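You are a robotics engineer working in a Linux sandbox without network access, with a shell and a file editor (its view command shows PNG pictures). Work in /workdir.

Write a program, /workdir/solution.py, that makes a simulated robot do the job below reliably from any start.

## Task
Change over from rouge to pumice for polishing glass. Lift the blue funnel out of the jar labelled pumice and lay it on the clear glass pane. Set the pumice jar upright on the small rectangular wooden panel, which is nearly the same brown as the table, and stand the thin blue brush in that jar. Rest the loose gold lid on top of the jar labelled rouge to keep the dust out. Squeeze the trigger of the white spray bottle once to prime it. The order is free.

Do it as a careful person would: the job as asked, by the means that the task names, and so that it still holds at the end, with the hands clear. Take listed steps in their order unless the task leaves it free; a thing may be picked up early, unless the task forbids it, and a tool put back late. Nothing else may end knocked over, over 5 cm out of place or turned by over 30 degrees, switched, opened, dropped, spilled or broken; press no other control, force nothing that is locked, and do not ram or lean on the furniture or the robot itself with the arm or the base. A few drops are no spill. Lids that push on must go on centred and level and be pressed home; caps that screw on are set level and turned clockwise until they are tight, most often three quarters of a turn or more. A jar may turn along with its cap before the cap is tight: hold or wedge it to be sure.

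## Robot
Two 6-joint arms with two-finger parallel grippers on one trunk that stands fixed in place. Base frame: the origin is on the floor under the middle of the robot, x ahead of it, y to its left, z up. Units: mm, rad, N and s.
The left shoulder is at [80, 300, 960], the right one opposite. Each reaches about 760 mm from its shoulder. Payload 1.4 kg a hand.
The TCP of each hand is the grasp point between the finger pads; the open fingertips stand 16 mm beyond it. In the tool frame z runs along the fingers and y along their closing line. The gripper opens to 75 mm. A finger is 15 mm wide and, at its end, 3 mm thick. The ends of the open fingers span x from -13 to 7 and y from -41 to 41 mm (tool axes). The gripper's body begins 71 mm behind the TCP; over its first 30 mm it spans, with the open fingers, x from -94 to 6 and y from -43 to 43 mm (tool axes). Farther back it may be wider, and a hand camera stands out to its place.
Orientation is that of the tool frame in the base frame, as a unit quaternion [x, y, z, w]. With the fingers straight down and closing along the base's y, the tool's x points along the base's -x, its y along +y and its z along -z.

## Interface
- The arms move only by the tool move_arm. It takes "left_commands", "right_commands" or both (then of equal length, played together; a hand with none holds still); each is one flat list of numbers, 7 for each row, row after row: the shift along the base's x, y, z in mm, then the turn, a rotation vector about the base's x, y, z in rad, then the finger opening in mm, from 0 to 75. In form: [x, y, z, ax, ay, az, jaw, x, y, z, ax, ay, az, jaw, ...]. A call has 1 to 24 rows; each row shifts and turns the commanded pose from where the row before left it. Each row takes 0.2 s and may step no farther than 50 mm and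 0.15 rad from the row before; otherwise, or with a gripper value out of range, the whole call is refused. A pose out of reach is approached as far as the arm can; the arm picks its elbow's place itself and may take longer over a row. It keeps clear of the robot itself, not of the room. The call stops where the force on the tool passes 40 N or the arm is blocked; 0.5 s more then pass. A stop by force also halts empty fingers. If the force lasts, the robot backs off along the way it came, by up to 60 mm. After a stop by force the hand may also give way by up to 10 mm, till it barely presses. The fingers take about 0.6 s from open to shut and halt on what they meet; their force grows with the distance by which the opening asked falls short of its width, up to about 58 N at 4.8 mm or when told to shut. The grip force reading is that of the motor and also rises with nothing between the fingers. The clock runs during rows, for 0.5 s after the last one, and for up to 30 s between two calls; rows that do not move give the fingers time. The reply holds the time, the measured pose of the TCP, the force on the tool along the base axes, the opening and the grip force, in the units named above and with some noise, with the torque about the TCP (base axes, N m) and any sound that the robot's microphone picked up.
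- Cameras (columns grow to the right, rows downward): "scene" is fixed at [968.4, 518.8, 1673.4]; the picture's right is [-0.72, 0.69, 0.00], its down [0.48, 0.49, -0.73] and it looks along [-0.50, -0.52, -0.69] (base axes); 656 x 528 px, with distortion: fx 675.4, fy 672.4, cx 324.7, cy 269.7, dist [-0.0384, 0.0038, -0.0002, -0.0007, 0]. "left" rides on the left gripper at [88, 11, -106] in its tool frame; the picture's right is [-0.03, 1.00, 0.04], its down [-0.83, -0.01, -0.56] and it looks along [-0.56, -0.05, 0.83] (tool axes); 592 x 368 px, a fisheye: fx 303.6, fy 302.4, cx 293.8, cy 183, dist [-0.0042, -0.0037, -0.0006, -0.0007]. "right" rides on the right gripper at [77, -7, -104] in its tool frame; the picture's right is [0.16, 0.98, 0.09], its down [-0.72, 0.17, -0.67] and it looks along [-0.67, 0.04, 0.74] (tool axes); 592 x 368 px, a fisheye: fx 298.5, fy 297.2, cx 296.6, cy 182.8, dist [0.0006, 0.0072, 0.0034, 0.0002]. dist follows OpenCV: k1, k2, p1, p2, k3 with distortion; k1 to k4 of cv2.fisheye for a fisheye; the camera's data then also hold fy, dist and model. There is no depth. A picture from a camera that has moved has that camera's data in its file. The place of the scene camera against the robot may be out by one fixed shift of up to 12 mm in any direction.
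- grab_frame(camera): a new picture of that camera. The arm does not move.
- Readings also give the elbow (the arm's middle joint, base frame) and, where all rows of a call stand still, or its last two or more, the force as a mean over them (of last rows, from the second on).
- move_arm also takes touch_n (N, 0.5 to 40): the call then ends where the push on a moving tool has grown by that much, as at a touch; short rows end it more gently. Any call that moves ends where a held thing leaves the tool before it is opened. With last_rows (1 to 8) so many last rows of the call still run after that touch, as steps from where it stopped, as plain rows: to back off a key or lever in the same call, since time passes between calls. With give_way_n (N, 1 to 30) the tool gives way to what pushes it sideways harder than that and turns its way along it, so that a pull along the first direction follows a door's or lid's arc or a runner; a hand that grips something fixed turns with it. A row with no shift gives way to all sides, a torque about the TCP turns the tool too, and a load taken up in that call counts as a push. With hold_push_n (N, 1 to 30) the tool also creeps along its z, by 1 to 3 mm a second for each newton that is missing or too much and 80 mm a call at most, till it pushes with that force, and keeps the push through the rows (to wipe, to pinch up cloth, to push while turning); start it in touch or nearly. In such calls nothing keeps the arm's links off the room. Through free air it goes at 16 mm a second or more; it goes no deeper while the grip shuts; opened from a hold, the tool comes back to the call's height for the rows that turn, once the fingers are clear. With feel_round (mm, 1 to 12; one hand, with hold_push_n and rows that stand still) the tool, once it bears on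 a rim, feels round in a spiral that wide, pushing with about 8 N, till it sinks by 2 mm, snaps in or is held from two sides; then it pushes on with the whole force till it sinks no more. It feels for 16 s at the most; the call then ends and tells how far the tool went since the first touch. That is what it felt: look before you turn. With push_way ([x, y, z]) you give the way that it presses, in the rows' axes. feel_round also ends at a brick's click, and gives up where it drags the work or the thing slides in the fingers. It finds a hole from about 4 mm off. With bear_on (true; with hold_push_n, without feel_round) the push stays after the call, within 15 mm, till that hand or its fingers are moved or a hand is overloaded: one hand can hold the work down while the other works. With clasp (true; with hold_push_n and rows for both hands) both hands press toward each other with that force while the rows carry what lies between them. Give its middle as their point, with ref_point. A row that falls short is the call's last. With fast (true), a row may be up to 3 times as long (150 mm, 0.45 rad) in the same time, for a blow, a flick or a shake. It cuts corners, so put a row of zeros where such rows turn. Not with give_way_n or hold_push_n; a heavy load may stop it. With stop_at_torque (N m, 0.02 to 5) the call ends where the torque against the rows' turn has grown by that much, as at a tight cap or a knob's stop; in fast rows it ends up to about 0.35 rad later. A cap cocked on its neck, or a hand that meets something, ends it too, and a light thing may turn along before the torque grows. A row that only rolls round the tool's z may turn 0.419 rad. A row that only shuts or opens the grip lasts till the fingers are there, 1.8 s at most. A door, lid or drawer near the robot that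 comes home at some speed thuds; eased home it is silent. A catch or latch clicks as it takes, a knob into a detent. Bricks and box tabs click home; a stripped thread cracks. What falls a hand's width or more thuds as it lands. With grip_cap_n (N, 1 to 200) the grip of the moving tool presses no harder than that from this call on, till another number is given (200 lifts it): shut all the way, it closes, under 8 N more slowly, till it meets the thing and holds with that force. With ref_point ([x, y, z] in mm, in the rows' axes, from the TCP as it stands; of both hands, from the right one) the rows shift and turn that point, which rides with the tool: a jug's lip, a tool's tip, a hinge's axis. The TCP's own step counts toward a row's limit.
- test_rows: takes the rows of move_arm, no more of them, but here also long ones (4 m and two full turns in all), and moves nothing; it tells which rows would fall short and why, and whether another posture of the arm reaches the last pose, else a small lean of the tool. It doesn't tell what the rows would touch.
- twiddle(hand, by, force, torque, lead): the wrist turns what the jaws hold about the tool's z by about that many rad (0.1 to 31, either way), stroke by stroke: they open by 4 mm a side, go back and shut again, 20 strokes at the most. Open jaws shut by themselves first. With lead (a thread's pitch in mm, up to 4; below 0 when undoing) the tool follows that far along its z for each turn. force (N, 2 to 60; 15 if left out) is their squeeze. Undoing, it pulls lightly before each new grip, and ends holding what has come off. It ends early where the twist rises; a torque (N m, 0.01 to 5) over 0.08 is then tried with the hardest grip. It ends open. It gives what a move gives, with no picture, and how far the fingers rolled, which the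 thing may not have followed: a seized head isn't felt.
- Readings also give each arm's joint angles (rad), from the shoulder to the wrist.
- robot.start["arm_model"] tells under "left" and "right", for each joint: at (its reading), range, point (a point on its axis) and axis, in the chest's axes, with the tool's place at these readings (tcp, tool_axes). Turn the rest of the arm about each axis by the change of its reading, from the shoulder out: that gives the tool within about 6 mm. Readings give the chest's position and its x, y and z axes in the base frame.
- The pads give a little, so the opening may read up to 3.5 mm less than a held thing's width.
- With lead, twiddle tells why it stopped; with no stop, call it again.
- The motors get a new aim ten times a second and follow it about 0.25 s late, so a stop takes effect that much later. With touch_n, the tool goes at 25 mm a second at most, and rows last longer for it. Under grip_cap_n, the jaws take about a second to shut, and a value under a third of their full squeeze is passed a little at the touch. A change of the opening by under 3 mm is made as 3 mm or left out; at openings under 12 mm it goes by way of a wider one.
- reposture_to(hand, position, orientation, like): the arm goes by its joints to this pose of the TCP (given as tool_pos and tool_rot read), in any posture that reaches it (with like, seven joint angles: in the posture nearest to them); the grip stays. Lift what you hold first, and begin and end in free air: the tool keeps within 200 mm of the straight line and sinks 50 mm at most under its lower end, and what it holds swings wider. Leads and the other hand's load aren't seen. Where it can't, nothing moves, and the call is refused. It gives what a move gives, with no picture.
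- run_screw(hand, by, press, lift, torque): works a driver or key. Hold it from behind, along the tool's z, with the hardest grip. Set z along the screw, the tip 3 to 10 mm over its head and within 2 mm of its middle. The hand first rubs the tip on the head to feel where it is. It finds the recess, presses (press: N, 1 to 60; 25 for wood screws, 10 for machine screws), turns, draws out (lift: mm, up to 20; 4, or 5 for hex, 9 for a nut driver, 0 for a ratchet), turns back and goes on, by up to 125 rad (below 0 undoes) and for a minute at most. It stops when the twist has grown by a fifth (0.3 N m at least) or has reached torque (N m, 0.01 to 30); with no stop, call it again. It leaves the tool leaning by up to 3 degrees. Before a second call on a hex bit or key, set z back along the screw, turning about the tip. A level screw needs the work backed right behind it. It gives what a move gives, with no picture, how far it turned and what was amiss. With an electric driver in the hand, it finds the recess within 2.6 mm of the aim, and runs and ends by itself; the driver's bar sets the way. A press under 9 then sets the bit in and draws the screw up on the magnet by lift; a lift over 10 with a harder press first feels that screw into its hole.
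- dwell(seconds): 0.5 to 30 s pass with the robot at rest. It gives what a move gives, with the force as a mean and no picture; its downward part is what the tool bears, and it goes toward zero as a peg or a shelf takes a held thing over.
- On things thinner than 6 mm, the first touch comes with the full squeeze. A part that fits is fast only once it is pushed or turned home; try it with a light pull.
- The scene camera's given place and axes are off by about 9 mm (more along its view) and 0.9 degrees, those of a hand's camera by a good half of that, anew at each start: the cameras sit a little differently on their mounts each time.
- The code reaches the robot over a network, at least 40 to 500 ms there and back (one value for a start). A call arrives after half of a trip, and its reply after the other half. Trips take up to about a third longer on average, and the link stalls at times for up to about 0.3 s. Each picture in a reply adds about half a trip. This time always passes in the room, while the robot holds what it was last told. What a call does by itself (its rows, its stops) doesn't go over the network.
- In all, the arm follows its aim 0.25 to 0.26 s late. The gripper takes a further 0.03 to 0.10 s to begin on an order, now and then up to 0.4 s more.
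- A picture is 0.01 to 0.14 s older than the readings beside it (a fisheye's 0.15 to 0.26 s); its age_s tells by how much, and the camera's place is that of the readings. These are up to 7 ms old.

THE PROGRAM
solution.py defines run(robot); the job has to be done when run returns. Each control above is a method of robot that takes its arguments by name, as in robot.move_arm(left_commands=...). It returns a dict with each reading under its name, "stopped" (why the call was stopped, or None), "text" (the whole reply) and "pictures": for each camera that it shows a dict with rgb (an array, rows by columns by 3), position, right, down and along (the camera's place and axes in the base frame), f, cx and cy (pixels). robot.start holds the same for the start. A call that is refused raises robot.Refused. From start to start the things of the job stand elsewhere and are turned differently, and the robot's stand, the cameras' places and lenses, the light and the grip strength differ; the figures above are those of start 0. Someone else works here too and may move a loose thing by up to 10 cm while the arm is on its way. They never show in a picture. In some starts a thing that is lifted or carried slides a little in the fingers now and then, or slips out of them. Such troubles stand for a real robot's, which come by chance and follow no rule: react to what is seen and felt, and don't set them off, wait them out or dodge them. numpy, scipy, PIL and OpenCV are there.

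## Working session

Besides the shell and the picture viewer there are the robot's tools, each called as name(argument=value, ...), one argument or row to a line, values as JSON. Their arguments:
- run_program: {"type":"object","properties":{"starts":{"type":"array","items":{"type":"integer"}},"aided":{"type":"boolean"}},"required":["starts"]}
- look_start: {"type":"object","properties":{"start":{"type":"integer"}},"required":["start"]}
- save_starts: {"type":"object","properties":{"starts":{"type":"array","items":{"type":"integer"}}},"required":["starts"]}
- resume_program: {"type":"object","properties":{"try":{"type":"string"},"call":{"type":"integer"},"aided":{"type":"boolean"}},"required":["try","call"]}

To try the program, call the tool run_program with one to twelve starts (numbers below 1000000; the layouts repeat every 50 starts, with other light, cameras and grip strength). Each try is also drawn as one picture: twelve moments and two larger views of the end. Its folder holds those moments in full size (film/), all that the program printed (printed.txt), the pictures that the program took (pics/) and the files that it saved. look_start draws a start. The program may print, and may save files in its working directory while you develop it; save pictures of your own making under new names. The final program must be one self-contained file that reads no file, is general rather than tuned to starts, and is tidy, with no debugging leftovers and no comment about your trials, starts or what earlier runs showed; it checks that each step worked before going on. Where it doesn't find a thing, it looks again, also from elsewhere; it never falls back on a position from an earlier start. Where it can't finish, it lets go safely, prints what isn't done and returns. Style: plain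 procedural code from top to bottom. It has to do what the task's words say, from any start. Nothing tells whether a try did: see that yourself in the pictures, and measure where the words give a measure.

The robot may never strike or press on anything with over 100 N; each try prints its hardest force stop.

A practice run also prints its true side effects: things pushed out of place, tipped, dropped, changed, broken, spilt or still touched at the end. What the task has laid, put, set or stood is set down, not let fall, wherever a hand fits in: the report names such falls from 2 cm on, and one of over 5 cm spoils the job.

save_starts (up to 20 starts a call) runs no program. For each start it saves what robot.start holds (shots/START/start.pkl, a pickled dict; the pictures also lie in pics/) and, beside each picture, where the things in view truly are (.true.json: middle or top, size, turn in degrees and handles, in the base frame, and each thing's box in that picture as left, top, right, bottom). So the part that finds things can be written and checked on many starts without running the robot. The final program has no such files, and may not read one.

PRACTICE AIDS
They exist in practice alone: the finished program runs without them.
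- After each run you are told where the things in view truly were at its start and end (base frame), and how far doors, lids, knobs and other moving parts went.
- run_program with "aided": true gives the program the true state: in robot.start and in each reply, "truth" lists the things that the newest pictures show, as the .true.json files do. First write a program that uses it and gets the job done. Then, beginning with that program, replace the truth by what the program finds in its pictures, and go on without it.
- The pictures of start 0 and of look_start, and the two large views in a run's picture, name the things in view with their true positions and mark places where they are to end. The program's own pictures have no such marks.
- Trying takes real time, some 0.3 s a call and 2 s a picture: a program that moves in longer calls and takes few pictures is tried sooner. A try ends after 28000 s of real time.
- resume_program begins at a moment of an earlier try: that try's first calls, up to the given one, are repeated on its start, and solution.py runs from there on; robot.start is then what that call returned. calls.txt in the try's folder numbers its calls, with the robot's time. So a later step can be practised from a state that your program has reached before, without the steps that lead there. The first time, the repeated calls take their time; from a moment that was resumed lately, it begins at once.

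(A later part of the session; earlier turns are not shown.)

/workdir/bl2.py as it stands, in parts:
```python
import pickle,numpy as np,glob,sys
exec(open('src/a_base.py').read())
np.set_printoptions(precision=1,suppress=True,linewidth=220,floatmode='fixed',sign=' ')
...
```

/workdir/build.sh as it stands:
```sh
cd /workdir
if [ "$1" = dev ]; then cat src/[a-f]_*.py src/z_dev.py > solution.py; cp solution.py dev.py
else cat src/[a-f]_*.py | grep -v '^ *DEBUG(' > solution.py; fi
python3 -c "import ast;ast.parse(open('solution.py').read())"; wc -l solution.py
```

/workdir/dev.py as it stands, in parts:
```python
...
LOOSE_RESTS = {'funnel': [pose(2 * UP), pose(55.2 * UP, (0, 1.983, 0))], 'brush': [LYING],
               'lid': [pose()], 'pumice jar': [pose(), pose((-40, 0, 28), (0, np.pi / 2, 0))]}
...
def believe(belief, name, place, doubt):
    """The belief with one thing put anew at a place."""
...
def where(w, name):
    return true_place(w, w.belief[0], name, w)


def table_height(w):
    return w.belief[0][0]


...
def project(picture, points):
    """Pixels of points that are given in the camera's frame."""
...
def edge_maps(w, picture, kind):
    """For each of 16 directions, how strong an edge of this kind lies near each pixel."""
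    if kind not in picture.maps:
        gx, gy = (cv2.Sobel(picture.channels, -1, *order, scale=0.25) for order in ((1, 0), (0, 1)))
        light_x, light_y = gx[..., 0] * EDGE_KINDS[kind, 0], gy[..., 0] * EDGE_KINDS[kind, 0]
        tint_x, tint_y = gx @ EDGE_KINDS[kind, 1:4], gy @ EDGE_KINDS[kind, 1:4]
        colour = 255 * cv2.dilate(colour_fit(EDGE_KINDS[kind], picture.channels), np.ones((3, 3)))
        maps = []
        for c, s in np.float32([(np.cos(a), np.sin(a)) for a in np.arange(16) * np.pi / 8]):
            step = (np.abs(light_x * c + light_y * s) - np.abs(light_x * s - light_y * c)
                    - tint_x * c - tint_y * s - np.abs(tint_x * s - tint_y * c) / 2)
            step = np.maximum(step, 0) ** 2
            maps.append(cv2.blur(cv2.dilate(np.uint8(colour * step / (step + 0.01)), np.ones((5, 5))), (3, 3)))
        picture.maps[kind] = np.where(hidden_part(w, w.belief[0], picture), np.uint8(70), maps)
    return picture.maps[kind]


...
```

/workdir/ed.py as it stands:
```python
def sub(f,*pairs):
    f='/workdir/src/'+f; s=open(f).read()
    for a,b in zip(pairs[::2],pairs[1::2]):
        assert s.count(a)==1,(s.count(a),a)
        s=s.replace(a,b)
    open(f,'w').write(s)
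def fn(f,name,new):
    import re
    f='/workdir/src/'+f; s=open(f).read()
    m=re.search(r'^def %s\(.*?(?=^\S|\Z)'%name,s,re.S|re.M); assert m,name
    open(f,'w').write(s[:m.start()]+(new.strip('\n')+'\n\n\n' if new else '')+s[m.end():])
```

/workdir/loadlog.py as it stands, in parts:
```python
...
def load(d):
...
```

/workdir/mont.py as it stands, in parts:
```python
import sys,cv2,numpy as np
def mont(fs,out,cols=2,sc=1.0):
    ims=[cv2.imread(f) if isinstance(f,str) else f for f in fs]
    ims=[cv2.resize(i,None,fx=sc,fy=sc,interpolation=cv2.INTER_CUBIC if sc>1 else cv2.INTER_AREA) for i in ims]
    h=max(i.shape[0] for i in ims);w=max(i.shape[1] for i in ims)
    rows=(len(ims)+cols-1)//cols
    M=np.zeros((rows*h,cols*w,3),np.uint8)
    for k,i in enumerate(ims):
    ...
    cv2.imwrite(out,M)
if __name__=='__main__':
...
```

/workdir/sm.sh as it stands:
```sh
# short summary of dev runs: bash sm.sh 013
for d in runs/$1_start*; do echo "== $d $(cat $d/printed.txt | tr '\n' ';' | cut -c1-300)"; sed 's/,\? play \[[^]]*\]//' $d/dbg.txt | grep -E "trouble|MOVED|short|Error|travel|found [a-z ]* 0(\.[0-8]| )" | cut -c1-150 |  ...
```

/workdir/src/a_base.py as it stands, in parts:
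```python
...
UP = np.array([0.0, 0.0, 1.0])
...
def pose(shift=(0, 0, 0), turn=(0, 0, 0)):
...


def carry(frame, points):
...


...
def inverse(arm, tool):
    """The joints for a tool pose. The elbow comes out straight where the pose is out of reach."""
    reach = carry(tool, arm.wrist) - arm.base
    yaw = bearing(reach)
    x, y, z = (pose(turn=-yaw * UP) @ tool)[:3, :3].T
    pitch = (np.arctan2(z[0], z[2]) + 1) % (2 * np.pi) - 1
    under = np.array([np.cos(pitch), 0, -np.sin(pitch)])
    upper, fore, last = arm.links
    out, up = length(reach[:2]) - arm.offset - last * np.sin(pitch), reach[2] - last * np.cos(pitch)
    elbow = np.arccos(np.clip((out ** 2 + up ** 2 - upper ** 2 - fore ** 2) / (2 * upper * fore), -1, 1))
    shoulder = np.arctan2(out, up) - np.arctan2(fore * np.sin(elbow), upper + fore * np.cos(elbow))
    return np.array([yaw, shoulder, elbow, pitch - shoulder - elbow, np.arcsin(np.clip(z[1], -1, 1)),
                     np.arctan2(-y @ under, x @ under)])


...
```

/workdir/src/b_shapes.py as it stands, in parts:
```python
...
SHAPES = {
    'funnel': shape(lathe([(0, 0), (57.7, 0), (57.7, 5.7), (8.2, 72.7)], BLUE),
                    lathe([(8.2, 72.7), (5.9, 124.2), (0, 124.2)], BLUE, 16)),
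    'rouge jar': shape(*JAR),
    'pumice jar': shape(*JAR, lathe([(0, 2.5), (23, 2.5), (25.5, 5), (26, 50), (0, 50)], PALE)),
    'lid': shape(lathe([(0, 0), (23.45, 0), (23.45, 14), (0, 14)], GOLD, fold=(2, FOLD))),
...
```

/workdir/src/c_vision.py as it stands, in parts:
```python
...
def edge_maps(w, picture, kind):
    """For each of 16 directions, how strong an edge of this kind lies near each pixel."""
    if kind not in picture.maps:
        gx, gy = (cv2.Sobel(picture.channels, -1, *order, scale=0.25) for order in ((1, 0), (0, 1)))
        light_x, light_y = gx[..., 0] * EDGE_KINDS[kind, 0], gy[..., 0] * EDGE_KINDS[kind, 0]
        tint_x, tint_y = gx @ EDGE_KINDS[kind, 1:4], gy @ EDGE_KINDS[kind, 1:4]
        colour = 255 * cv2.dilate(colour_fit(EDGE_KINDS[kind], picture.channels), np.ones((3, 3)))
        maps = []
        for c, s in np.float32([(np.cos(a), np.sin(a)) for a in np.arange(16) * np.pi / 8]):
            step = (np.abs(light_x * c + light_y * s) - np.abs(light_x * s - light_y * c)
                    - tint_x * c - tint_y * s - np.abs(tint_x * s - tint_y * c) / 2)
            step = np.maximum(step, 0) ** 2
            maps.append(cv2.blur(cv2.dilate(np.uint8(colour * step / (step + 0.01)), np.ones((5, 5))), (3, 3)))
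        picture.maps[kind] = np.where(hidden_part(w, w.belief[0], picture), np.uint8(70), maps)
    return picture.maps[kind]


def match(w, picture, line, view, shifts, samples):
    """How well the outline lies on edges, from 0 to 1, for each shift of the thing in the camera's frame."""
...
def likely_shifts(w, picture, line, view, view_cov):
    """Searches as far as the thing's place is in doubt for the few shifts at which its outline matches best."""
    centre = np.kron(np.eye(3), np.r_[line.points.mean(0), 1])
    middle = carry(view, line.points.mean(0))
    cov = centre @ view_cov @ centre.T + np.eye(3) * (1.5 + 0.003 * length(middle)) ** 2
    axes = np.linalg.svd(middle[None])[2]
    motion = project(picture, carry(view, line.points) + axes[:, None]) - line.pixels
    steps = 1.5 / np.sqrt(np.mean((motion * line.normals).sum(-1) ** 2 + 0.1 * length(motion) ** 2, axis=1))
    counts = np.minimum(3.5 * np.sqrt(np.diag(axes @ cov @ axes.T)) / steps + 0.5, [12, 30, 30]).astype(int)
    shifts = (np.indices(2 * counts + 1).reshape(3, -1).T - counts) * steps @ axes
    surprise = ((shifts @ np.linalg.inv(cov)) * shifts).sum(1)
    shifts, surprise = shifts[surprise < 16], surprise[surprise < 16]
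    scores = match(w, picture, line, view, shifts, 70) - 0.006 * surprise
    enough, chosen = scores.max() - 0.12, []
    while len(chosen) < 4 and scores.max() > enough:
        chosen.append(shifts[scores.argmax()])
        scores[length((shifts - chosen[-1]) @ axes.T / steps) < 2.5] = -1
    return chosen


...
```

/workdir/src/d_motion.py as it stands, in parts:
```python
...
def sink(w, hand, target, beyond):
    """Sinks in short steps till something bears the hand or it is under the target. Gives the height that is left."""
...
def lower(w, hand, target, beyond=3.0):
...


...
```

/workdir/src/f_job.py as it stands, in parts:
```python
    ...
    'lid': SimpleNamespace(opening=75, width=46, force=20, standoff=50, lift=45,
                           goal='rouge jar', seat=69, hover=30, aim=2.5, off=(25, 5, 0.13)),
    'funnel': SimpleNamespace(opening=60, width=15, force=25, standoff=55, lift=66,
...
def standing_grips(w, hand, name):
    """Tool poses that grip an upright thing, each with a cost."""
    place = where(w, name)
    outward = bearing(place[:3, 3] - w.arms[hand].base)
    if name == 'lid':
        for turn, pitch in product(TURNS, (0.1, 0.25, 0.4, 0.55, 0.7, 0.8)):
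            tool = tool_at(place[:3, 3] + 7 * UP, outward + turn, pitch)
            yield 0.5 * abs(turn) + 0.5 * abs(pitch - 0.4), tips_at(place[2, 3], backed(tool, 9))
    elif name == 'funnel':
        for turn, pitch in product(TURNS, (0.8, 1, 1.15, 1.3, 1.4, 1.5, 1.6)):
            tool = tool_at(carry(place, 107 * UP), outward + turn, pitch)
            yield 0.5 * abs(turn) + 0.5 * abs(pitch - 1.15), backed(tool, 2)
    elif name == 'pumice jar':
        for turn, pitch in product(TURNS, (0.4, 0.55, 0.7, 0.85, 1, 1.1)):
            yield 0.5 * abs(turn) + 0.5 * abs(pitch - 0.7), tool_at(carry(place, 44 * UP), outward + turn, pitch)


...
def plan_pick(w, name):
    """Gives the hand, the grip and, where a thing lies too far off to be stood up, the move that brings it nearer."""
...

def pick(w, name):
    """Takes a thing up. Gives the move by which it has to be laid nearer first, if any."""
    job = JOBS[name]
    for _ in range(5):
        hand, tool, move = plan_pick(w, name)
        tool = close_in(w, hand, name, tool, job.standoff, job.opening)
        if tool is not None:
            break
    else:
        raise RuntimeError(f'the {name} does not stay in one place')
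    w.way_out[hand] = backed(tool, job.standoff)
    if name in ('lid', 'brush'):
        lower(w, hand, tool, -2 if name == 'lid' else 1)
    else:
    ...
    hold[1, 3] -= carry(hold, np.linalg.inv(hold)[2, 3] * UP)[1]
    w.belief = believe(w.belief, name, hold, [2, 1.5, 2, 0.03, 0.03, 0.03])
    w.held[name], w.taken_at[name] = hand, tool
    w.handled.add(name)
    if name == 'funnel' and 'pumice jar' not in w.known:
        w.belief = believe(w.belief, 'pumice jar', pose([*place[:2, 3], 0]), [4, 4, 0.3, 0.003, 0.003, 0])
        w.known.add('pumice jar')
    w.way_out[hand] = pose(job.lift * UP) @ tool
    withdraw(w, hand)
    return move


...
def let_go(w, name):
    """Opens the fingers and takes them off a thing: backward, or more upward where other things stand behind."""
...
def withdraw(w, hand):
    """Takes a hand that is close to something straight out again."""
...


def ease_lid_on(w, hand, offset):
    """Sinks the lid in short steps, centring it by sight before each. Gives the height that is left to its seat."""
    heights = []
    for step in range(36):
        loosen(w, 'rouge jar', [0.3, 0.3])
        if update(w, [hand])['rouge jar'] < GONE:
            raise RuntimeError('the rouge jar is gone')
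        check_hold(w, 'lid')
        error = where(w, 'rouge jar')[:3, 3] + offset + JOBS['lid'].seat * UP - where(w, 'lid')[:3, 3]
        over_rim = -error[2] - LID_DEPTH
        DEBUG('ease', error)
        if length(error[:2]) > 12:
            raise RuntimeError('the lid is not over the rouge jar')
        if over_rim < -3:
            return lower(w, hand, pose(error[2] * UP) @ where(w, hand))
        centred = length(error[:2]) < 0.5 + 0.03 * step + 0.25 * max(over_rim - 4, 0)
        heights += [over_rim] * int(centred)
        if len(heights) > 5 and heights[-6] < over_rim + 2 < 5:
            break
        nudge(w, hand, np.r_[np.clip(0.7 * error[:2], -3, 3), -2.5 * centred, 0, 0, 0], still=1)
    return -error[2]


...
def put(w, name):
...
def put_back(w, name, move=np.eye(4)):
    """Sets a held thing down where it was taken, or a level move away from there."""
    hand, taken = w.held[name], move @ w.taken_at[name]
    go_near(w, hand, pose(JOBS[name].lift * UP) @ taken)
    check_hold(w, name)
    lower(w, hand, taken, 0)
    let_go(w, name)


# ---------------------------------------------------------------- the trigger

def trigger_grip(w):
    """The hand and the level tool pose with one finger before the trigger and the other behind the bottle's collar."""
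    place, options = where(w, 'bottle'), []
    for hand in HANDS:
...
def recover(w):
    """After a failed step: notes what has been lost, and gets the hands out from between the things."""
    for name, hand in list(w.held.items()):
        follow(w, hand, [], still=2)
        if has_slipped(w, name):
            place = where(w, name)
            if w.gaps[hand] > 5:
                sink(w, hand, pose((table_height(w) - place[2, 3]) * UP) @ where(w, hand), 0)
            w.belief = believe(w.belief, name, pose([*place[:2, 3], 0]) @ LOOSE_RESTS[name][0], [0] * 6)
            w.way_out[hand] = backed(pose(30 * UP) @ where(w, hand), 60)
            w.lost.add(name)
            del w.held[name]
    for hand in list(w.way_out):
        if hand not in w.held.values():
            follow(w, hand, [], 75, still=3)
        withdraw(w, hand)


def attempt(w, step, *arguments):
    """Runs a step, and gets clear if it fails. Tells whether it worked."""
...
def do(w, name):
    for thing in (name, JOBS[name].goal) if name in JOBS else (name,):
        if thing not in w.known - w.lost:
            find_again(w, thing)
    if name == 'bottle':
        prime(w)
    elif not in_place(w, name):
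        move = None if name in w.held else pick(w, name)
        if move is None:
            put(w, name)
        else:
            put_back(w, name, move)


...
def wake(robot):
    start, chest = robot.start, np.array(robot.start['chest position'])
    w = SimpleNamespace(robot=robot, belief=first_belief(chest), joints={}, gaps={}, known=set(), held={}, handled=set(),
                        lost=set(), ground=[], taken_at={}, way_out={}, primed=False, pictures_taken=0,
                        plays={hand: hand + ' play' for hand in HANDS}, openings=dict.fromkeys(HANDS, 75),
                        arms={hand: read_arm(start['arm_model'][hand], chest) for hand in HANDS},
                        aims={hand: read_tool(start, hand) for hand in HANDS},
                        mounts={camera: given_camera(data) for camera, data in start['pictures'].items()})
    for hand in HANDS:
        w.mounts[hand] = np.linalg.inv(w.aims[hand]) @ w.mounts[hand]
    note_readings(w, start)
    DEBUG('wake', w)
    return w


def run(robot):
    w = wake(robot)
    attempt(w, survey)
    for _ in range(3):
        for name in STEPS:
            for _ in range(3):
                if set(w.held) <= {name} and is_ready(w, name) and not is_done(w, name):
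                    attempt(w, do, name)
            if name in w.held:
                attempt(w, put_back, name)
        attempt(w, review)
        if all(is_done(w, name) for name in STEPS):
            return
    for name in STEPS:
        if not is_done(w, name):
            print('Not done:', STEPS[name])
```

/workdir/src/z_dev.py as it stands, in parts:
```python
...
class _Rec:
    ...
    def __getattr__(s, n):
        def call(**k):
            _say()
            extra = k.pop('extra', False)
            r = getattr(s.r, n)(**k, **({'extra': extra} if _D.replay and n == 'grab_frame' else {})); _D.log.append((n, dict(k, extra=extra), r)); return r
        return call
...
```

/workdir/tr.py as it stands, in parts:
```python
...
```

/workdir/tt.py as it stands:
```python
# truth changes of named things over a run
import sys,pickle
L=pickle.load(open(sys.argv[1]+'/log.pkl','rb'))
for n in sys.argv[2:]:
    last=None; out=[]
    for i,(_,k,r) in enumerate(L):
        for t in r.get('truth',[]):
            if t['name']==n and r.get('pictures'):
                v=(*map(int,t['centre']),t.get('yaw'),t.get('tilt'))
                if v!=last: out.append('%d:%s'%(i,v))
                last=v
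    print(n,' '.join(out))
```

```bash
cd /workdir && python3 tr.py runs/015_start5 343 370 left | cut -c1-200; python3 - <<'E'
import json,glob
for s in range(20):
    t=json.load(open(glob.glob(f'/workdir/shots/{s}/pics/*scene.true.json')[0]))
    t=t if isinstance(t,list) else t.get('things',t)
    print(s,[ {k:v for k,v in x.items() if k not in('box','name')} for x in t if x['name']=='lid'])
E
python3 tt.py runs/015_start0 lid | cut -c1-600
```

```text
343 move 488.9 1 rows [ 0.8 -1.8 -0.6] pos [498.0, -111.2, 912.4] F [-9.1, 7.6, -3.2] gap 75.1 q [0.73  0.986 0.724 0.822 1.642 0.642]
344 move 489.7 1 rows [-0.5 -0.4  5. ] pos [498.1, -111.5, 917.7] F [-0.9, -0.2, -0.3] gap 75.1 q [0.73  0.986 0.707 0.836 1.641 0.635]
345 move 491.7 3 rows [0. 0. 0.] pos [498.1, -111.2, 917.9] F [-3.1, 2.4, 0.1] gap 55.6 q [0.73  0.986 0.705 0.838 1.641 0.635]
346 move 492.7 2 rows [-14.9  13.    0.7] pos [485.2, -98.8, 919.0] F [-11.7, 10.2, -0.4] gap 55.6 q [0.728 0.997 0.649 0.963 1.639 0.634]
347 move 493.6 1 rows [-1.5  0.1 -0.3] pos [483.8, -98.8, 919.3] F [-3.7, 2.2, 1.6] gap 55.6 q [0.731 0.993 0.653 0.963 1.641 0.635]
348 move 494.5 1 rows [-0.3  0.3 -0.7] pos [483.8, -98.6, 919.2] F [-5.5, 4.9, 0.2] gap 55.6 q [0.73  0.986 0.667 0.955 1.641 0.635]
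349 move 495.5 1 rows [-1.   0.7 -0.9] pos [481.8, -96.9, 919.8] F [1.6, -1.7, 1.1] gap 55.6 q [0.731 0.991 0.649 0.981 1.644 0.639]
350 move 496.3 1 rows [ 1.8 -1.7 -1.2] pos [481.6, -97.4, 919.0] F [-7.1, 6.1, -0.9] gap 55.6 q [0.731 0.993 0.649 0.979 1.644 0.639]
351 move 497.1 1 rows [ 1.9 -1.2 -0.6] pos [482.8, -99.2, 919.1] F [-2.7, 4.3, 1.4] gap 55.6 q [0.731 0.993 0.651 0.969 1.641 0.632]
352 move 498.0 1 rows [ 1.   0.3 -0.4] pos [483.5, -98.4, 918.9] F [-8.3, 8.2, -1.6] gap 55.6 q [0.731 0.993 0.653 0.969 1.642 0.637]
353 move 498.8 1 rows [ 0.1 -0.3 -0.4] pos [483.8, -98.1, 919.1] F [-5.0, 4.5, -0.6] gap 55.6 q [0.73  0.993 0.653 0.969 1.642 0.637]
354 move 499.6 1 rows [-0.4 -0.5 -0.7] pos [483.8, -98.2, 919.0] F [-7.9, 6.5, -0.7] gap 55.6 q [0.728 0.997 0.646 0.972 1.637 0.637]
355 move 500.4 1 rows [-0.  -0.6 -0.4] pos [483.3, -98.8, 919.2] F [-2.9, 2.4, 2.0] gap 55.6 q [0.73  0.997 0.646 0.972 1.639 0.637]
356 move 501.4 2 rows [0. 0. 0.] pos [483.2, -98.9, 919.2] F [-2.9, 3.3, 0.8] gap 55.6 q [0.73  0.997 0.646 0.972 1.639 0.637]
357 move 502.5 2 rows [0. 0. 0.] pos [483.3, -98.9, 919.2] F [-3.6, 3.0, 0.8] gap 55.6 q [0.73  0.997 0.646 0.972 1.639 0.637]
358 move 504.9 8 rows [ 11.  -10.4  37.9] pos [490.0, -104.8, 942.4] F [-8.0, 7.1, -3.2] gap 55.6 q [0.738 0.937 0.696 0.899 1.669 0.642]
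359 move 506.2 3 rows [ -1.9   2.2 -43. ] pos [493.6, -108.4, 917.1] F [-11.4, 8.4, -1.5] gap 55.6 q [0.735 1.016 0.635 0.915 1.655 0.641]
360 move 507.1 1 rows [ 3.  -1.8  7.6] pos [497.3, -110.4, 917.6] F [-5.0, 3.2, -0.2] gap 55.6 q [0.73  1.019 0.635 0.895 1.639 0.635]
361 move 507.9 1 rows [ 0.6 -0.9 11.2] pos [496.1, -109.6, 918.5] F [5.6, -5.4, 0.2] gap 55.6 q [0.73  1.012 0.642 0.895 1.637 0.634]
362 move 508.9 2 rows [ -7.2   6.2 -18.1] pos [494.7, -108.2, 918.0] F [7.0, -5.5, 3.7] gap 55.6 q [0.73  1.007 0.651 0.899 1.637 0.632]
363 move 509.9 2 rows [ -6.6   5.5 -16.8] pos [493.7, -109.2, 917.2] F [5.1, -5.4, 6.9] gap 55.6 q [0.731 1.014 0.639 0.908 1.639 0.639]
364 move 510.7 1 rows [ 4.2 -2.1 11.6] pos [494.1, -108.6, 917.3] F [-9.9, 9.5, -2.5] gap 55.6 q [0.731 1.014 0.639 0.909 1.639 0.639]
365 move 511.5 1 rows [ 3.8 -2.7 11.5] pos [495.0, -107.6, 917.7] F [-7.0, 5.0, -1.4] gap 55.6 q [0.728 1.012 0.644 0.904 1.637 0.639]
366 move 512.4 1 rows [ 2.6 -3.4 10. ] pos [492.8, -106.6, 918.8] F [6.6, -5.8, 1.5] gap 55.6 q [0.731 1.016 0.627 0.929 1.644 0.635]
367 move 513.2 1 rows [ 5.1 -4.7  9.9] pos [495.5, -108.9, 919.1] F [7.8, -7.7, 1.8] gap 55.6 q [0.731 1.007 0.651 0.895 1.644 0.634]
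368 move 514.4 2 rows [ -6.3   5.2 -19.2] pos [493.9, -107.8, 917.5] F [-5.6, 4.7, -0.4] gap 55.6 q [0.731 1.005 0.656 0.899 1.646 0.634]
369 move 515.8 3 rows [0. 0. 0.] pos [493.4, -106.8, 917.6] F [-5.5, 4.2, -2.2] gap 74.5 q [0.731 1.004 0.656 0.902 1.646 0.634]
370 move 517.6 6 rows [-37.5  21.8  77.3] pos [458.0, -86.1, 980.3] F [-5.5, 6.2, -4.2] gap 74.5 q [0.747 0.833 0.709 1.052 1.651 0.644]
0 [{'centre': [471.0, -293.0, 887.0], 'size': [47.0, 47.0, 15.0], 'yaw': -120.0, 'tilt': 0, 'foot_top_z': [880.0, 895.0]}]
1 [{'centre': [402.0, -210.0, 885.0], 'size': [47.0, 47.0, 15.0], 'yaw': -78.0, 'tilt': 0, 'foot_top_z': [877.0, 892.0]}]
2 [{'centre': [463.0, -184.0, 879.0], 'size': [47.0, 47.0, 15.0], 'yaw': -69.0, 'tilt': 0, 'foot_top_z': [872.0, 887.0]}]
3 [{'centre': [450.0, -6.0, 895.0], 'size': [47.0, 47.0, 15.0], 'yaw': -55.0, 'tilt': 0, 'foot_top_z': [888.0, 903.0]}]
4 [{'centre': [457.0, -206.0, 896.0], 'size': [47.0, 47.0, 15.0], 'yaw': -129.0, 'tilt': 0, 'foot_top_z': [889.0, 904.0]}]
5 [{'centre': [408.0, -251.0, 886.0], 'size': [47.0, 47.0, 15.0], 'yaw': -67.0, 'tilt': 0, 'foot_top_z': [879.0, 894.0]}]
6 [{'centre': [441.0, -270.0, 890.0], 'size': [47.0, 47.0, 15.0], 'yaw': -115.0, 'tilt': 0, 'foot_top_z': [882.0, 897.0]}]
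7 [{'centre': [472.0, -185.0, 889.0], 'size': [47.0, 47.0, 15.0], 'yaw': -32.0, 'tilt': 0, 'foot_top_z': [882.0, 897.0]}]
8 [{'centre': [416.0, -213.0, 879.0], 'size': [47.0, 47.0, 15.0], 'yaw': -61.0, 'tilt': 0, 'foot_top_z': [872.0, 887.0]}]
9 [{'centre': [414.0, -228.0, 887.0], 'size': [47.0, 47.0, 15.0], 'yaw': -58.0, 'tilt': 0, 'foot_top_z': [880.0, 895.0]}]
10 [{'centre': [391.0, -203.0, 883.0], 'size': [47.0, 47.0, 15.0], 'yaw': -156.0, 'tilt': 0, 'foot_top_z': [876.0, 891.0]}]
11 [{'centre': [463.0, -214.0, 881.0], 'size': [47.0, 47.0, 15.0], 'yaw': -117.0, 'tilt': 0, 'foot_top_z': [873.0, 888.0]}]
12 [{'centre': [524.0, -138.0, 891.0], 'size': [47.0, 47.0, 15.0], 'yaw': -130.0, 'tilt': 0, 'foot_top_z': [884.0, 899.0]}]
13 [{'centre': [466.0, -265.0, 889.0], 'size': [47.0, 47.0, 15.0], 'yaw': -140.0, 'tilt': 0, 'foot_top_z': [881.0, 896.0]}]
14 [{'centre': [449.0, -177.0, 886.0], 'size': [47.0, 47.0, 15.0], 'yaw': -120.0, 'tilt': 0, 'foot_top_z': [879.0, 894.0]}]
15 [{'centre': [428.0, -131.0, 879.0], 'size': [47.0, 47.0, 15.0], 'yaw': -72.0, 'tilt': 0, 'foot_top_z': [871.0, 886.0]}]
16 [{'centre': [486.0, -255.0, 896.0], 'size': [47.0, 47.0, 15.0], 'yaw': -94.0, 'tilt': 0, 'foot_top_z': [889.0, 904.0]}]
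17 [{'centre': [472.0, -176.0, 885.0], 'size': [47.0, 47.0, 15.0], 'yaw': -50.0, 'tilt': 0, 'foot_top_z': [877.0, 892.0]}]
18 [{'centre': [467.0, -193.0, 893.0], 'size': [47.0, 47.0, 15.0], 'yaw': -37.0, 'tilt': 0, 'foot_top_z': [885.0, 900.0]}]
19 [{'centre': [433.0, -202.0, 894.0], 'size': [47.0, 47.0, 15.0], 'yaw': -66.0, 'tilt': 0, 'foot_top_z': [887.0, 902.0]}]
lid 0:(471, -293, 887, -120.0, 0) 44:(438, -261, 887, -46.0, 180) 66:(519, -160, 1001, -33.0, 178) 68:(520, -157, 991, -33.0, 179) 70:(518, -156, 986, -33.0, 179) 72:(518, -156, 983, -33.0, 179) 74:(518, -156, 978, -33.0, 179) 76:(518, -155, 976, -33.0, 179) 78:(518, -155, 973, -33.0, 179) 80:(518, -155, 971, -33.0, 179) 82:(517, -155, 968, -33.0, 179) 92:(517, -156, 968, -33.0, 179) 96:(518, -156, 968, -33.0, 179) 98:(520, -156, 969, -33.0, 179) 100:(519, -156, 967, -33.0, 179) 104:(519, -156, 966, -33.0, 179) 114:(519, -157, 966, -33.0, 179) 118:(519, -156, 966, -33.0, 178) 124:(519, -156, 9
```

```bash
cd /workdir && python3 - <<'E'
from ed import *
sub('a_base.py','(2 * upper * fore), -1, 1))','(2 * upper * fore), -1, 0.996))',
 'The elbow comes out straight where','The elbow comes out almost straight where')
sub('d_motion.py','''    heights = []
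    for _ in range(40):''','''    heights = []
    for _ in range(32 + int((where(w, hand) - target)[2, 3] / 2.5)):''')
sub('f_job.py',"off=(25, 5, 0.13)","off=(25, 12, 0.13)",
'''def pick(w, name):
    """Takes a thing up. Gives the move by which it has to be laid nearer first, if any."""
''','''def pick(w, name):
''',
'''        hand, tool, move = plan_pick(w, name)
''','''        hand, tool, w.relay = plan_pick(w, name)
''',
'''    withdraw(w, hand)
    return move
''','''    withdraw(w, hand)
''',
'''        move = None if name in w.held else pick(w, name)
        if move is None:
            put(w, name)
        else:
            put_back(w, name, move)
''','''        if name not in w.held:
            pick(w, name)
        if w.relay is None:
            put(w, name)
        else:
            put_back(w, name, w.relay)
''',
'way_out={}, primed=False,','way_out={}, relay=None, primed=False,',
'''            place = where(w, name)
            if w.gaps[hand] > 5:
                sink(w, hand, pose((table_height(w) - place[2, 3]) * UP) @ where(w, hand), 0)
            w.belief = believe(w.belief, name, pose([*place[:2, 3], 0]) @ LOOSE_RESTS[name][0], [0] * 6)
''','''            if w.gaps[hand] > 5:
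                bring_down(w, name)
            w.belief = believe(w.belief, name, pose([*where(w, name)[:2, 3], 0]) @ LOOSE_RESTS[name][0], [0] * 6)
''',
'''    lower(w, hand, taken, 0)
    let_go(w, name)
''','''    lower(w, hand, taken, 0)
    let_go(w, name)


def bring_down(w, name):
    """Sinks a held thing onto whatever is under it."""
    hand, lowest = w.held[name], carry(where(w, name), SHAPES[name].cloud)[:, 2].min()
    sink(w, hand, pose((table_height(w) - lowest) * UP) @ where(w, hand), 0)
''',
'''            if name in w.held:
                attempt(w, put_back, name)
''','''            for last_resort in (put_back, bring_down, let_go):
                if name in w.held:
                    attempt(w, last_resort, name)
''',
'if set(w.held) <= {name} and is_ready','if is_ready')
E
bash build.sh dev
```

```text
1508 solution.py
```

run_program(
  starts=[3,13,15,54,100,101,102,105,107,106,108,109],
  aided=true,
)

```text
start 3: the simulator could not run this start; take another

start 13: the simulator could not run this start; take another

start 15: the simulator could not run this start; take another

start 54: the simulator could not run this start; take another

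start 100: the simulator could not run this start; take another

start 101: the simulator could not run this start; take another

start 102: the simulator could not run this start; take another

start 105: the simulator could not run this start; take another

start 107: the simulator could not run this start; take another

start 106: the simulator could not run this start; take another

start 108: the simulator could not run this start; take another

start 109: the simulator could not run this start; take another
```

```bash
cd /workdir; df -h . /tmp | cat; du -sh runs shots; ls runs | tail -14; python3 -c "import solution; print('imports')"; ps aux --sort=-%cpu | head -4 | cut -c1-150
```

```text
Filesystem      Size  Used Avail Use% Mounted on
/dev/vda        252G  3.4G   78G   5% /
/dev/vda        252G  3.4G   78G   5% /
2.0G	runs
67M	shots
015_start5
015_start54
016_start100
016_start101
016_start102
016_start105
016_start106
016_start107
016_start108
016_start109
016_start13
016_start15
016_start3
016_start54
imports
USER       PID %CPU %MEM    VSZ   RSS TTY      STAT START   TIME COMMAND
root        51  3.5  0.0      0     0 ?        S    07:39  13:28 [kswapd0]
root      5872  0.6  0.0      0     0 ?        I    13:54   0:02 [kdamond.0]
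```

```bash
cd /workdir && ls -la runs/016_start3 runs/016_start109 runs/015_start5 | head -40; free -m
```

```text
runs/015_start5:
total 3872
drwxr-xr-x  4 agent agent    4096 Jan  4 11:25 .
drwxr-xr-x 64 agent agent    4096 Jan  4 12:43 ..
-rw-r--r--  1 agent agent    9949 Jan  1  1970 calls.txt
-rw-r--r--  1 agent agent   12242 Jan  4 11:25 dbg.log.json
-rw-r--r--  1 agent agent   12242 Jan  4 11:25 dbg.txt
drwxr-xr-x  2 agent agent    4096 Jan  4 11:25 film
-rw-r--r--  1 agent agent 1460506 Jan  1  1970 film.png
-rw-r--r--  1 agent agent 2042532 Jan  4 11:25 log.pkl
drwxr-xr-x  2 agent agent   12288 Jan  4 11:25 pics
-rw-r--r--  1 agent agent     435 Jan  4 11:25 printed.txt
-rw-r--r--  1 agent agent  313759 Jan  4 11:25 snaps.pkl
-rw-r--r--  1 agent agent   74637 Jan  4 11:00 solution.py

runs/016_start109:
total 92
drwxr-xr-x  4 agent agent  4096 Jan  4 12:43 .
drwxr-xr-x 64 agent agent  4096 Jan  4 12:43 ..
drwxr-xr-x  2 agent agent  4096 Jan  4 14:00 .link
drwxr-xr-x  2 agent agent  4096 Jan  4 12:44 pics
-rw-r--r--  1 agent agent     0 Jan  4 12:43 printed.txt
-rw-r--r--  1 agent agent 73905 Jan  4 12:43 solution.py

runs/016_start3:
total 92
drwxr-xr-x  4 agent agent  4096 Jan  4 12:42 .
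drwxr-xr-x 64 agent agent  4096 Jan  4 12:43 ..
drwxr-xr-x  2 agent agent  4096 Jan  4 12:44 .link
drwxr-xr-x  2 agent agent  4096 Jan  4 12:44 pics
-rw-r--r--  1 agent agent     0 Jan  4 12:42 printed.txt
-rw-r--r--  1 agent agent 73905 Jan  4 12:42 solution.py
               total        used        free      shared  buff/cache   available
Mem:            3984         380        3541          13         287        3603
Swap:              0           0           0
```

run_program(
  starts=[103,110],
  aided=true,
)

```text
start 103: the program ran to its end; ended at 393 s after 238 calls; force stops 0; side effects: none; picture: runs/017_start103/film.png
truly, at the start (base frame, mm): spray bottle trigger middle [526.0, 16.0, 1113.0], turned to -0.0 degrees (shut 0.0, open 20.0); funnel middle [605.0, 251.0, 976.0], turned -95.0 degrees; spare glass pane middle [830.0, 272.0, 890.0], turned -103.0 degrees; jar of pumice middle [606.0, 261.0, 927.0], turned -95.0 degrees; spare floor panel middle [675.0, 513.0, 893.0], turned -59.0 degrees; art brush middle [588.0, 417.0, 893.0], turned 171.0 degrees; lid middle [450.0, -6.0, 895.0], turned -55.0 degrees; jar of rouge middle [462.0, 172.0, 927.0], turned -117.0 degrees; rubber stamp middle [616.0, -137.0, 927.0], turned -47.0 degrees; cloth drawer middle [603.0, 131.0, 749.0], slid to 0.0 (shut 0.0, open 330.0); spray bottle middle [538.0, -19.0, 1023.0], turned -71.0 degrees
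truly, at the end (base frame, mm): spray bottle trigger middle [525.0, 17.0, 1113.0], turned to -0.0 degrees (shut 0.0, open 20.0); funnel middle [820.0, 260.0, 955.0], turned -94.0 degrees; spare glass pane middle [830.0, 272.0, 890.0], turned -103.0 degrees; jar of pumice middle [680.0, 514.0, 937.0], turned -71.0 degrees; spare floor panel middle [675.0, 513.0, 893.0], turned -59.0 degrees; art brush middle [703.0, 523.0, 1004.0], turned -159.0 degrees; lid middle [460.0, 173.0, 965.0], turned -45.0 degrees; jar of rouge middle [460.0, 173.0, 927.0], turned -117.0 degrees
truly, parts that move: spray bottle trigger turns from 0 (shut) to 20 (open) degrees: -0 at the start, -0 to 20 on the way, -0 at the end; cloth drawer slides from 0 (shut) to 330 (open) mm: 0 at the start, 0 to 0 on the way, 0 at the end; stop button slides from 0 (shut) to 4 (open) mm: -0 at the start, -0 to -0 on the way, -0 at the end; start button slides from 0 (shut) to 4 (open) mm: -0 at the start, -0 to -0 on the way, -0 at the end; speed dial turns from 0 (shut) to 90 (open) degrees: 0 at the start, 0 to 0 on the way, 0 at the end; mains switch turns from 0 (shut) to 48 (open) degrees: 48 at the start, 48 to 48 on the way, 48 at the end; zero button slides from 0 (shut) to 4 (open) mm: -0 at the start, -0 to -0 on the way, -0 at the end; drill clutch switch turns from 0 (shut) to 48 (open) degrees: -0 at the start, -0 to -0 on the way, -0 at the end

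start 110: the program ran to its end; ended at 360 s after 200 calls; force stops 0; side effects: none; picture: runs/017_start110/film.png
truly, at the start (base frame, mm): spray bottle trigger middle [491.0, -204.0, 1101.0], turned to -0.0 degrees (shut 0.0, open 20.0); funnel middle [555.0, 47.0, 964.0], turned -97.0 degrees; spare glass pane middle [758.0, 144.0, 878.0], turned -135.0 degrees; jar of pumice middle [556.0, 57.0, 915.0], turned -97.0 degrees; spare floor panel middle [557.0, 211.0, 881.0], turned 71.0 degrees; art brush middle [479.0, 256.0, 881.0], turned -104.0 degrees; lid middle [391.0, -203.0, 883.0], turned -156.0 degrees; jar of rouge middle [487.0, -110.0, 915.0], turned -30.0 degrees; spray bottle middle [519.0, -226.0, 1011.0], turned -38.0 degrees; cloth drawer middle [549.0, -74.0, 737.0], slid to 0.0 (shut 0.0, open 330.0); rubber stamp middle [648.0, -317.0, 915.0], turned -110.0 degrees; spares drawer middle [611.0, 463.0, 737.0], slid to 0.0 (shut 0.0, open 330.0); open tin of wax middle [541.0, 622.0, 886.0], turned -97.0 degrees; index card middle [690.0, -422.0, 877.0], turned -97.0 degrees; sponge middle [702.0, -101.0, 892.0]
truly, at the end (base frame, mm): spray bottle trigger middle [489.0, -203.0, 1101.0], turned to -0.0 degrees (shut 0.0, open 20.0); funnel middle [761.0, 132.0, 943.0], turned -84.0 degrees; spare glass pane middle [758.0, 144.0, 878.0], turned -135.0 degrees; jar of pumice middle [561.0, 211.0, 925.0], turned -81.0 degrees; spare floor panel middle [557.0, 211.0, 881.0], turned 71.0 degrees; art brush middle [585.0, 204.0, 992.0], turned 169.0 degrees; lid middle [487.0, -110.0, 953.0], turned -149.0 degrees; jar of rouge middle [487.0, -110.0, 915.0], turned -30.0 degrees; spray bottle middle [518.0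, -226.0, 1011.0], turned -38.0 degrees; open tin of wax middle [541.0, 622.0, 886.0], turned -97.0 degrees
truly, parts that move: spray bottle trigger turns from 0 (shut) to 20 (open) degrees: -0 at the start, -0 to 20 on the way, -0 at the end; cloth drawer slides from 0 (shut) to 330 (open) mm: 0 at the start, 0 to 0 on the way, 0 at the end; spares drawer slides from 0 (shut) to 330 (open) mm: 0 at the start, 0 to 0 on the way, 0 at the end; model lamp switch turns from 0 (shut) to 48 (open) degrees: 48 at the start, 48 to 48 on the way, 48 at the end; zero button slides from 0 (shut) to 4 (open) mm: -0 at the start, -0 to -0 on the way, -0 at the end; speed dial turns from 0 (shut) to 90 (open) degrees: 0 at the start, 0 to 0 on the way, 0 at the end; stop button slides from 0 (shut) to 4 (open) mm: -0 at the start, -0 to -0 on the way, -0 at the end; start button slides from 0 (shut) to 4 (open) mm: -0 at the start, -0 to -0 on the way, -0 at the end
```

```bash
cd /workdir && cat replay.py | head -40; cat loadlog.py; bash sm.sh 017
```

```text
# python3 replay.py run_dir call[,call..] [scale] [crop] : replays with the program saved for that run, overlays at those picture calls -> v/a.png
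import sys,pickle,os,numpy as np,cv2
from mont import mont
d=sys.argv[1]; want=[int(x) for x in sys.argv[2].split(',')] if len(sys.argv)>2 else []; sc=float(sys.argv[3]) if len(sys.argv)>3 else 1; crop=len(sys.argv)>4
M={}; f=os.environ.get('PROG','dev.py'); exec(compile(open(f).read(),f,'exec'),M); D=M['_D']; D.replay=True
from loadlog import load; L=load(d); ims=[]; pend=[]
def overlay(w,p,rgb,i):
    im=cv2.resize(rgb[...,::-1],None,fx=sc,fy=sc,interpolation=cv2.INTER_CUBIC); x=w.belief[0]
    for n in list(w.known)+([p.camera] if p.camera!='scene' else []):
        l=M['outline'](p,M['finger_edges'](p.gaps[n]) if n in M['HANDS'] else M['SHAPES'][n].edges,M['seen_from'](w,x,p,n),M['hidden_part'](w,x,p,n))
        for a in l.pixels[::1 if sc>1.4 else 2]: cv2.circle(im,((a+.5)*sc*8-4).astype(int),4,(0,255,0),-1,cv2.LINE_AA,3)
    if p.camera!='scene':
        im=im[::-1,::-1].copy()
        if crop: im=im[int(60*sc):,int(140*sc):int(450*sc)].copy()
    cv2.putText(im,str(i),(4,18),0,.6,(0,255,255),2); return im
class R:
    is_replay=True; Refused=KeyError; start=L[0][2]; i=0
    def __getattr__(s,n):
        def call(**k):
            for p,rgb,i in pend: ims.append(overlay(D.w,p,rgb,i))
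            pend.clear(); s.i+=1
            if s.i>=len(L) or want and s.i>max(want) or L[s.i][0]!=n: raise SystemExit('stop at %d'%s.i)
            r=L[s.i][2]
            if s.i in want:
                c=list(r['pictures'])[0]; j=dict(D.w.joints); pend.append((M['take_picture'](D.w,c,r),r['pictures'][c]['rgb'],s.i)); D.w.joints=j
            return r
        return call
if __name__=='__main__':
    try: M['run'](R())
    except SystemExit as e: print(e)
    for p,rgb,i in pend: ims.append(overlay(D.w,p,rgb,i))
    if ims: mont(ims,'v/a.png',max(1,min(len(ims),int(1900//ims[0].shape[1]))))
    else: print('\n'.join(D.lines))
import pickle,glob,cv2
def load(d):
    L=pickle.load(open(d+'/log.pkl','rb'))
    fs={c:sorted(glob.glob(d+'/pics/*_%s.png'%c),key=lambda f:int(f.split('/')[-1].split('_')[0])) for c in ('scene','left','right')}
    for e in L:
        for c,p in e[-1].get('pictures',{}).items():
            f=fs[c].pop(0) if fs[c] else None
            if p['rgb'] is None and f: p['rgb']=cv2.imread(f)[...,::-1].copy()
    return L
== runs/017_start103 
      saw BRUSH 0.03 [704.0 527.1 115.0] MOVED 0.37
lid 0.77; bottle 52.40; funnel 0.68; pumice 1.84; brush 4.54; cpu 116.48; ease 14
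== runs/017_start110 
      saw BRUSH -0.07 [583.8 202.5 114.0] MOVED 0.27
lid 0.87; bottle 52.00; funnel 2.36; pumice -0.55; brush 0.33; cpu 111.00; ease 12
```

```bash
cd /workdir && cat > mem.py <<'E'
# python3 mem.py run_dir : replays solution.py (final build) on a log with lazily loaded pictures; prints peak memory, cpu, and how far it stayed in step
import sys,pickle,glob,cv2,resource,time,numpy as np
d=sys.argv[1]; L=pickle.load(open(d+'/log.pkl','rb'))
fs={c:sorted(glob.glob(d+'/pics/*_%s.png'%c),key=lambda f:int(f.split('/')[-1].split('_')[0])) for c in ('scene','left','right')}
def full(r): return dict(r,pictures={c:dict(p,rgb=cv2.imread(fs[c].pop(0))[...,::-1].copy()) for c,p in r.get('pictures',{}).items()})
rss=lambda:resource.getrusage(resource.RUSAGE_SELF).ru_maxrss//1024
M={}; print('before',rss()); exec(compile(open('solution.py').read(),'solution.py','exec'),M); print('import',rss())
class R:
    Refused=KeyError; start=full(L[0][2]); i=0; last=0; dev=0
    def __getattr__(s,n):
        def call(**k):
            s.i+=1
            if rss()>s.last+20: s.last=rss(); print(s.i,n,s.last,'MB cpu %.0f'%time.process_time())
            while s.i<len(L) and L[s.i][1].get('extra'): full(L[s.i][2]); s.i+=1
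            if s.i>=len(L) or L[s.i][0]!=n: raise SystemExit('stop at %d'%s.i)
            return full(L[s.i][2])
        return call
r=R()
try: M['run'](r)
finally: print('end',r.i,len(L),rss(),'MB cpu %.0f'%time.process_time())
E
bash build.sh && OMP_NUM_THREADS=1 python3 mem.py runs/017_start110
```

```text
1424 solution.py
before 48
import 86
1 move_arm 107 MB cpu 0
11 move_arm 364 MB cpu 11
18 move_arm 415 MB cpu 89
end 200 201 415 MB cpu 110
```

```bash
cd /workdir && python3 - <<'E'
from ed import *
sub('c_vision.py','''    """For each of 16 directions, how strong an edge of this kind lies near each pixel."""
    if kind not in picture.maps:
''','''    """For each of 16 directions, how strong an edge of this kind lies near each pixel. The last three are kept."""
    if kind not in picture.maps:
        picture.maps = dict(list(picture.maps.items())[-2:])
''')
sub('z_dev.py',"_D.log.append((n, dict(k, extra=extra), r)); return r","_D.log.append((n, dict(k, extra=extra), dict(r, pictures={c: dict(p, rgb=None) for c, p in r.get('pictures', {}).items()}))); return r")
E
bash build.sh && OMP_NUM_THREADS=1 python3 mem.py runs/017_start110; bash build.sh dev; rm -rf runs/016_*
```

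```text
1425 solution.py
before 48
import 86
1 move_arm 107 MB cpu 0
11 move_arm 364 MB cpu 11
end 200 201 364 MB cpu 111
1509 solution.py
```

```bash
cd /workdir && python3 - <<'E'
from ed import *
sub('c_vision.py','''    scores = match(w, picture, line, view, shifts, 70) - 0.006 * surprise
''','''    batches = np.array_split(shifts, 1 + len(shifts) // 1000)
    scores = np.concatenate([match(w, picture, line, view, batch, 70) for batch in batches]) - 0.006 * surprise
''')
E
bash build.sh && OMP_NUM_THREADS=1 python3 mem.py runs/017_start110; bash build.sh dev
```

```text
1426 solution.py
before 48
import 86
1 move_arm 106 MB cpu 0
11 move_arm 193 MB cpu 11
18 move_arm 255 MB cpu 89
end 200 201 255 MB cpu 112
1510 solution.py
```

```bash
cd /workdir && grep -n "nearest_pixel" src/*.py | cut -c1-170; cat sv.sh; cat off.py
```

```text
src/c_vision.py:165:def nearest_pixel(picture, pixels):
src/c_vision.py:208:    clear = np.ones(len(edges), bool) if hidden is None else ~hidden[nearest_pixel(picture, pixels)]
src/c_vision.py:241:    rows, columns = nearest_pixel(picture, project(picture, points))
export OMP_NUM_THREADS=1; python3 tv.py runs/004_start{1,2,3,4} > v/o1.txt 2>&1 & python3 tv.py runs/004_start{5,6,9,13} > v/o2.txt 2>&1; wait; cat v/o1.txt v/o2.txt
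# offline helper: w=state(dir,snap); pics(w,calls) -> pictures, with the present dev.py
import sys,pickle,time,numpy as np
from types import SimpleNamespace as NS
from loadlog import load
M={}; exec(open('dev.py').read(),M); cands=[]; M['DEBUG']=lambda k,*a: k=='cand' and cands.append((round(a[2],2),M['own_place'](a[1][0],a[0])[:3,2:].T.round(1).tolist()))
globals().update({k:v for k,v in M.items() if k[0]!='_'}); np.set_printoptions(precision=2,suppress=True,linewidth=200)
def state(d,i):
    L=load(d); S=pickle.load(open(d+'/snaps.pkl','rb')); w=wake(NS(start=L[0][2])); s=S[i]
    cov=w.belief[1]*0.004
    for k in ENTRIES:
        if 'play' in k: cov[ENTRIES[k],ENTRIES[k]]=PLAY_DOUBT**2
        if k in SHAPES: cov[ENTRIES[k][:2],ENTRIES[k][:2]]=1
    w.belief=(s['x'].copy(),cov); w.known,w.held,w.handled,w.joints,w.gaps=set(s['known']),dict(s['held']),set(s['handled']),dict(s['joints']),dict(s['gaps']); w.L,w.S=L,S
    return w
def pics(w,calls):
    out=[]
    for i in calls:
        r=w.L[i][2]; w.joints,w.gaps=dict(w.S[i]['joints']),dict(w.S[i]['gaps']); out.append(take_picture(w,list(r['pictures'])[0],r))
    return out
def grabs(w,a,b): return [i for i in range(a,b+1) if w.L[i][0]=='grab_frame' and i in w.S]
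def zoom(w,P,calls,name,half=45,size=230):
    ims=[]
    for p,i in zip(P,calls):
        v=seen_from(w,w.belief[0],p,name); c=project(p,carry(v,SHAPES[name].middle))
        if np.any(np.abs(c-p.centre)>p.centre+20): continue
        k=size/2/half; A=np.array([[k,0,size/2-k*c[0]],[0,k,size/2-k*c[1]]])
        im=cv2.warpAffine(w.L[i][2]['pictures'][p.camera]['rgb'][...,::-1],A,(size,size),flags=cv2.INTER_CUBIC)
        for a in outline(p,SHAPES[name].edges,v,hidden_part(w,w.belief[0],p,name)).pixels[::2]: cv2.circle(im,(A@[*a,1]*8).astype(int),4,(0,255,0),-1,cv2.LINE_AA,3)
        if p.camera!='scene': im=im[::-1,::-1].copy()
        cv2.putText(im,'%d %.2f %.2f'%(i,*sight(w,w.belief,p,name)[1:]),(2,14),0,.5,(0,255,255),1); ims.append(im)
    return ims
from mont import mont
```

```bash
cd /workdir && cp dev.py dev017.py && python3 - <<'E'
from ed import *
sub('c_vision.py','''near each pixel. The last three are kept."""
    if kind not in picture.maps:
        picture.maps = dict(list(picture.maps.items())[-2:])
''','''near every second pixel."""
    if kind not in picture.maps:
''',
'''def nearest_pixel(picture, pixels):
    return tuple(np.clip(pixels[..., i] + 0.5, 0, picture.last[i]).astype(np.int32) for i in (1, 0))''',
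'''def nearest_pixel(picture, pixels, step=1):
    return tuple(np.clip(pixels[..., i] / step + 0.5, 0, picture.last[i] // step).astype(np.int32) for i in (1, 0))''',
"rows, columns = nearest_pixel(picture, project(picture, points))","rows, columns = nearest_pixel(picture, project(picture, points), 2)",
"np.uint8(70), maps)\n","np.uint8(70), maps)[:, ::2, ::2].copy()\n")
E
bash build.sh && OMP_NUM_THREADS=1 python3 mem.py runs/017_start110 | tail -1; bash build.sh dev
cat > svr.py <<'E'
# replays the survey of logged runs with dev.py; compares with the logged result
import sys,re,numpy as np
from loadlog import load
for d in sys.argv[1:]:
    M={}; exec(open('dev.py').read(),M); L=load(d); D=M['_D']; D.replay=True
    class R:
        Refused=KeyError; start=L[0][2]; i=0
        def __getattr__(s,n):
            def call(**k):
                s.i+=1
                if L[s.i][0]!=n: raise SystemExit
                return L[s.i][2]
            return call
    try: M['survey'](M['wake'](M['_Rec'](R())))
    except SystemExit: pass
    P=lambda t:{m[0]:(float(m[1]),np.array(m[2].split(),float)) for m in re.findall(r'^ [12]\d found ([a-z ]+) ([\d.]+) \[(.*)\]',t,re.M)}
    a,b=P(open(d+'/dbg.txt').read()),P('\n'.join(D.lines))
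    print(d[5:],'; '.join('%s %.2f>%.2f d%.0f'%(n[:5],a[n][0],b[n][0],np.linalg.norm(a[n][1]-b[n][1])) for n in a if n in b),flush=True)
E
export OMP_NUM_THREADS=1; (python3 svr.py runs/013_start* runs/014_start1[23] > v/o1.txt 2>&1 & python3 svr.py runs/014_start1[4-9] runs/014_start5* > v/o2.txt 2>&1; wait; cat v/o1.txt v/o2.txt)
```

```text
1425 solution.py
end 102 201 227 MB cpu 98
1509 solution.py
Still running in the background as job /tmp/bash_jobs.1000/7f300ee49289 (pid 19320).stop at 102
```

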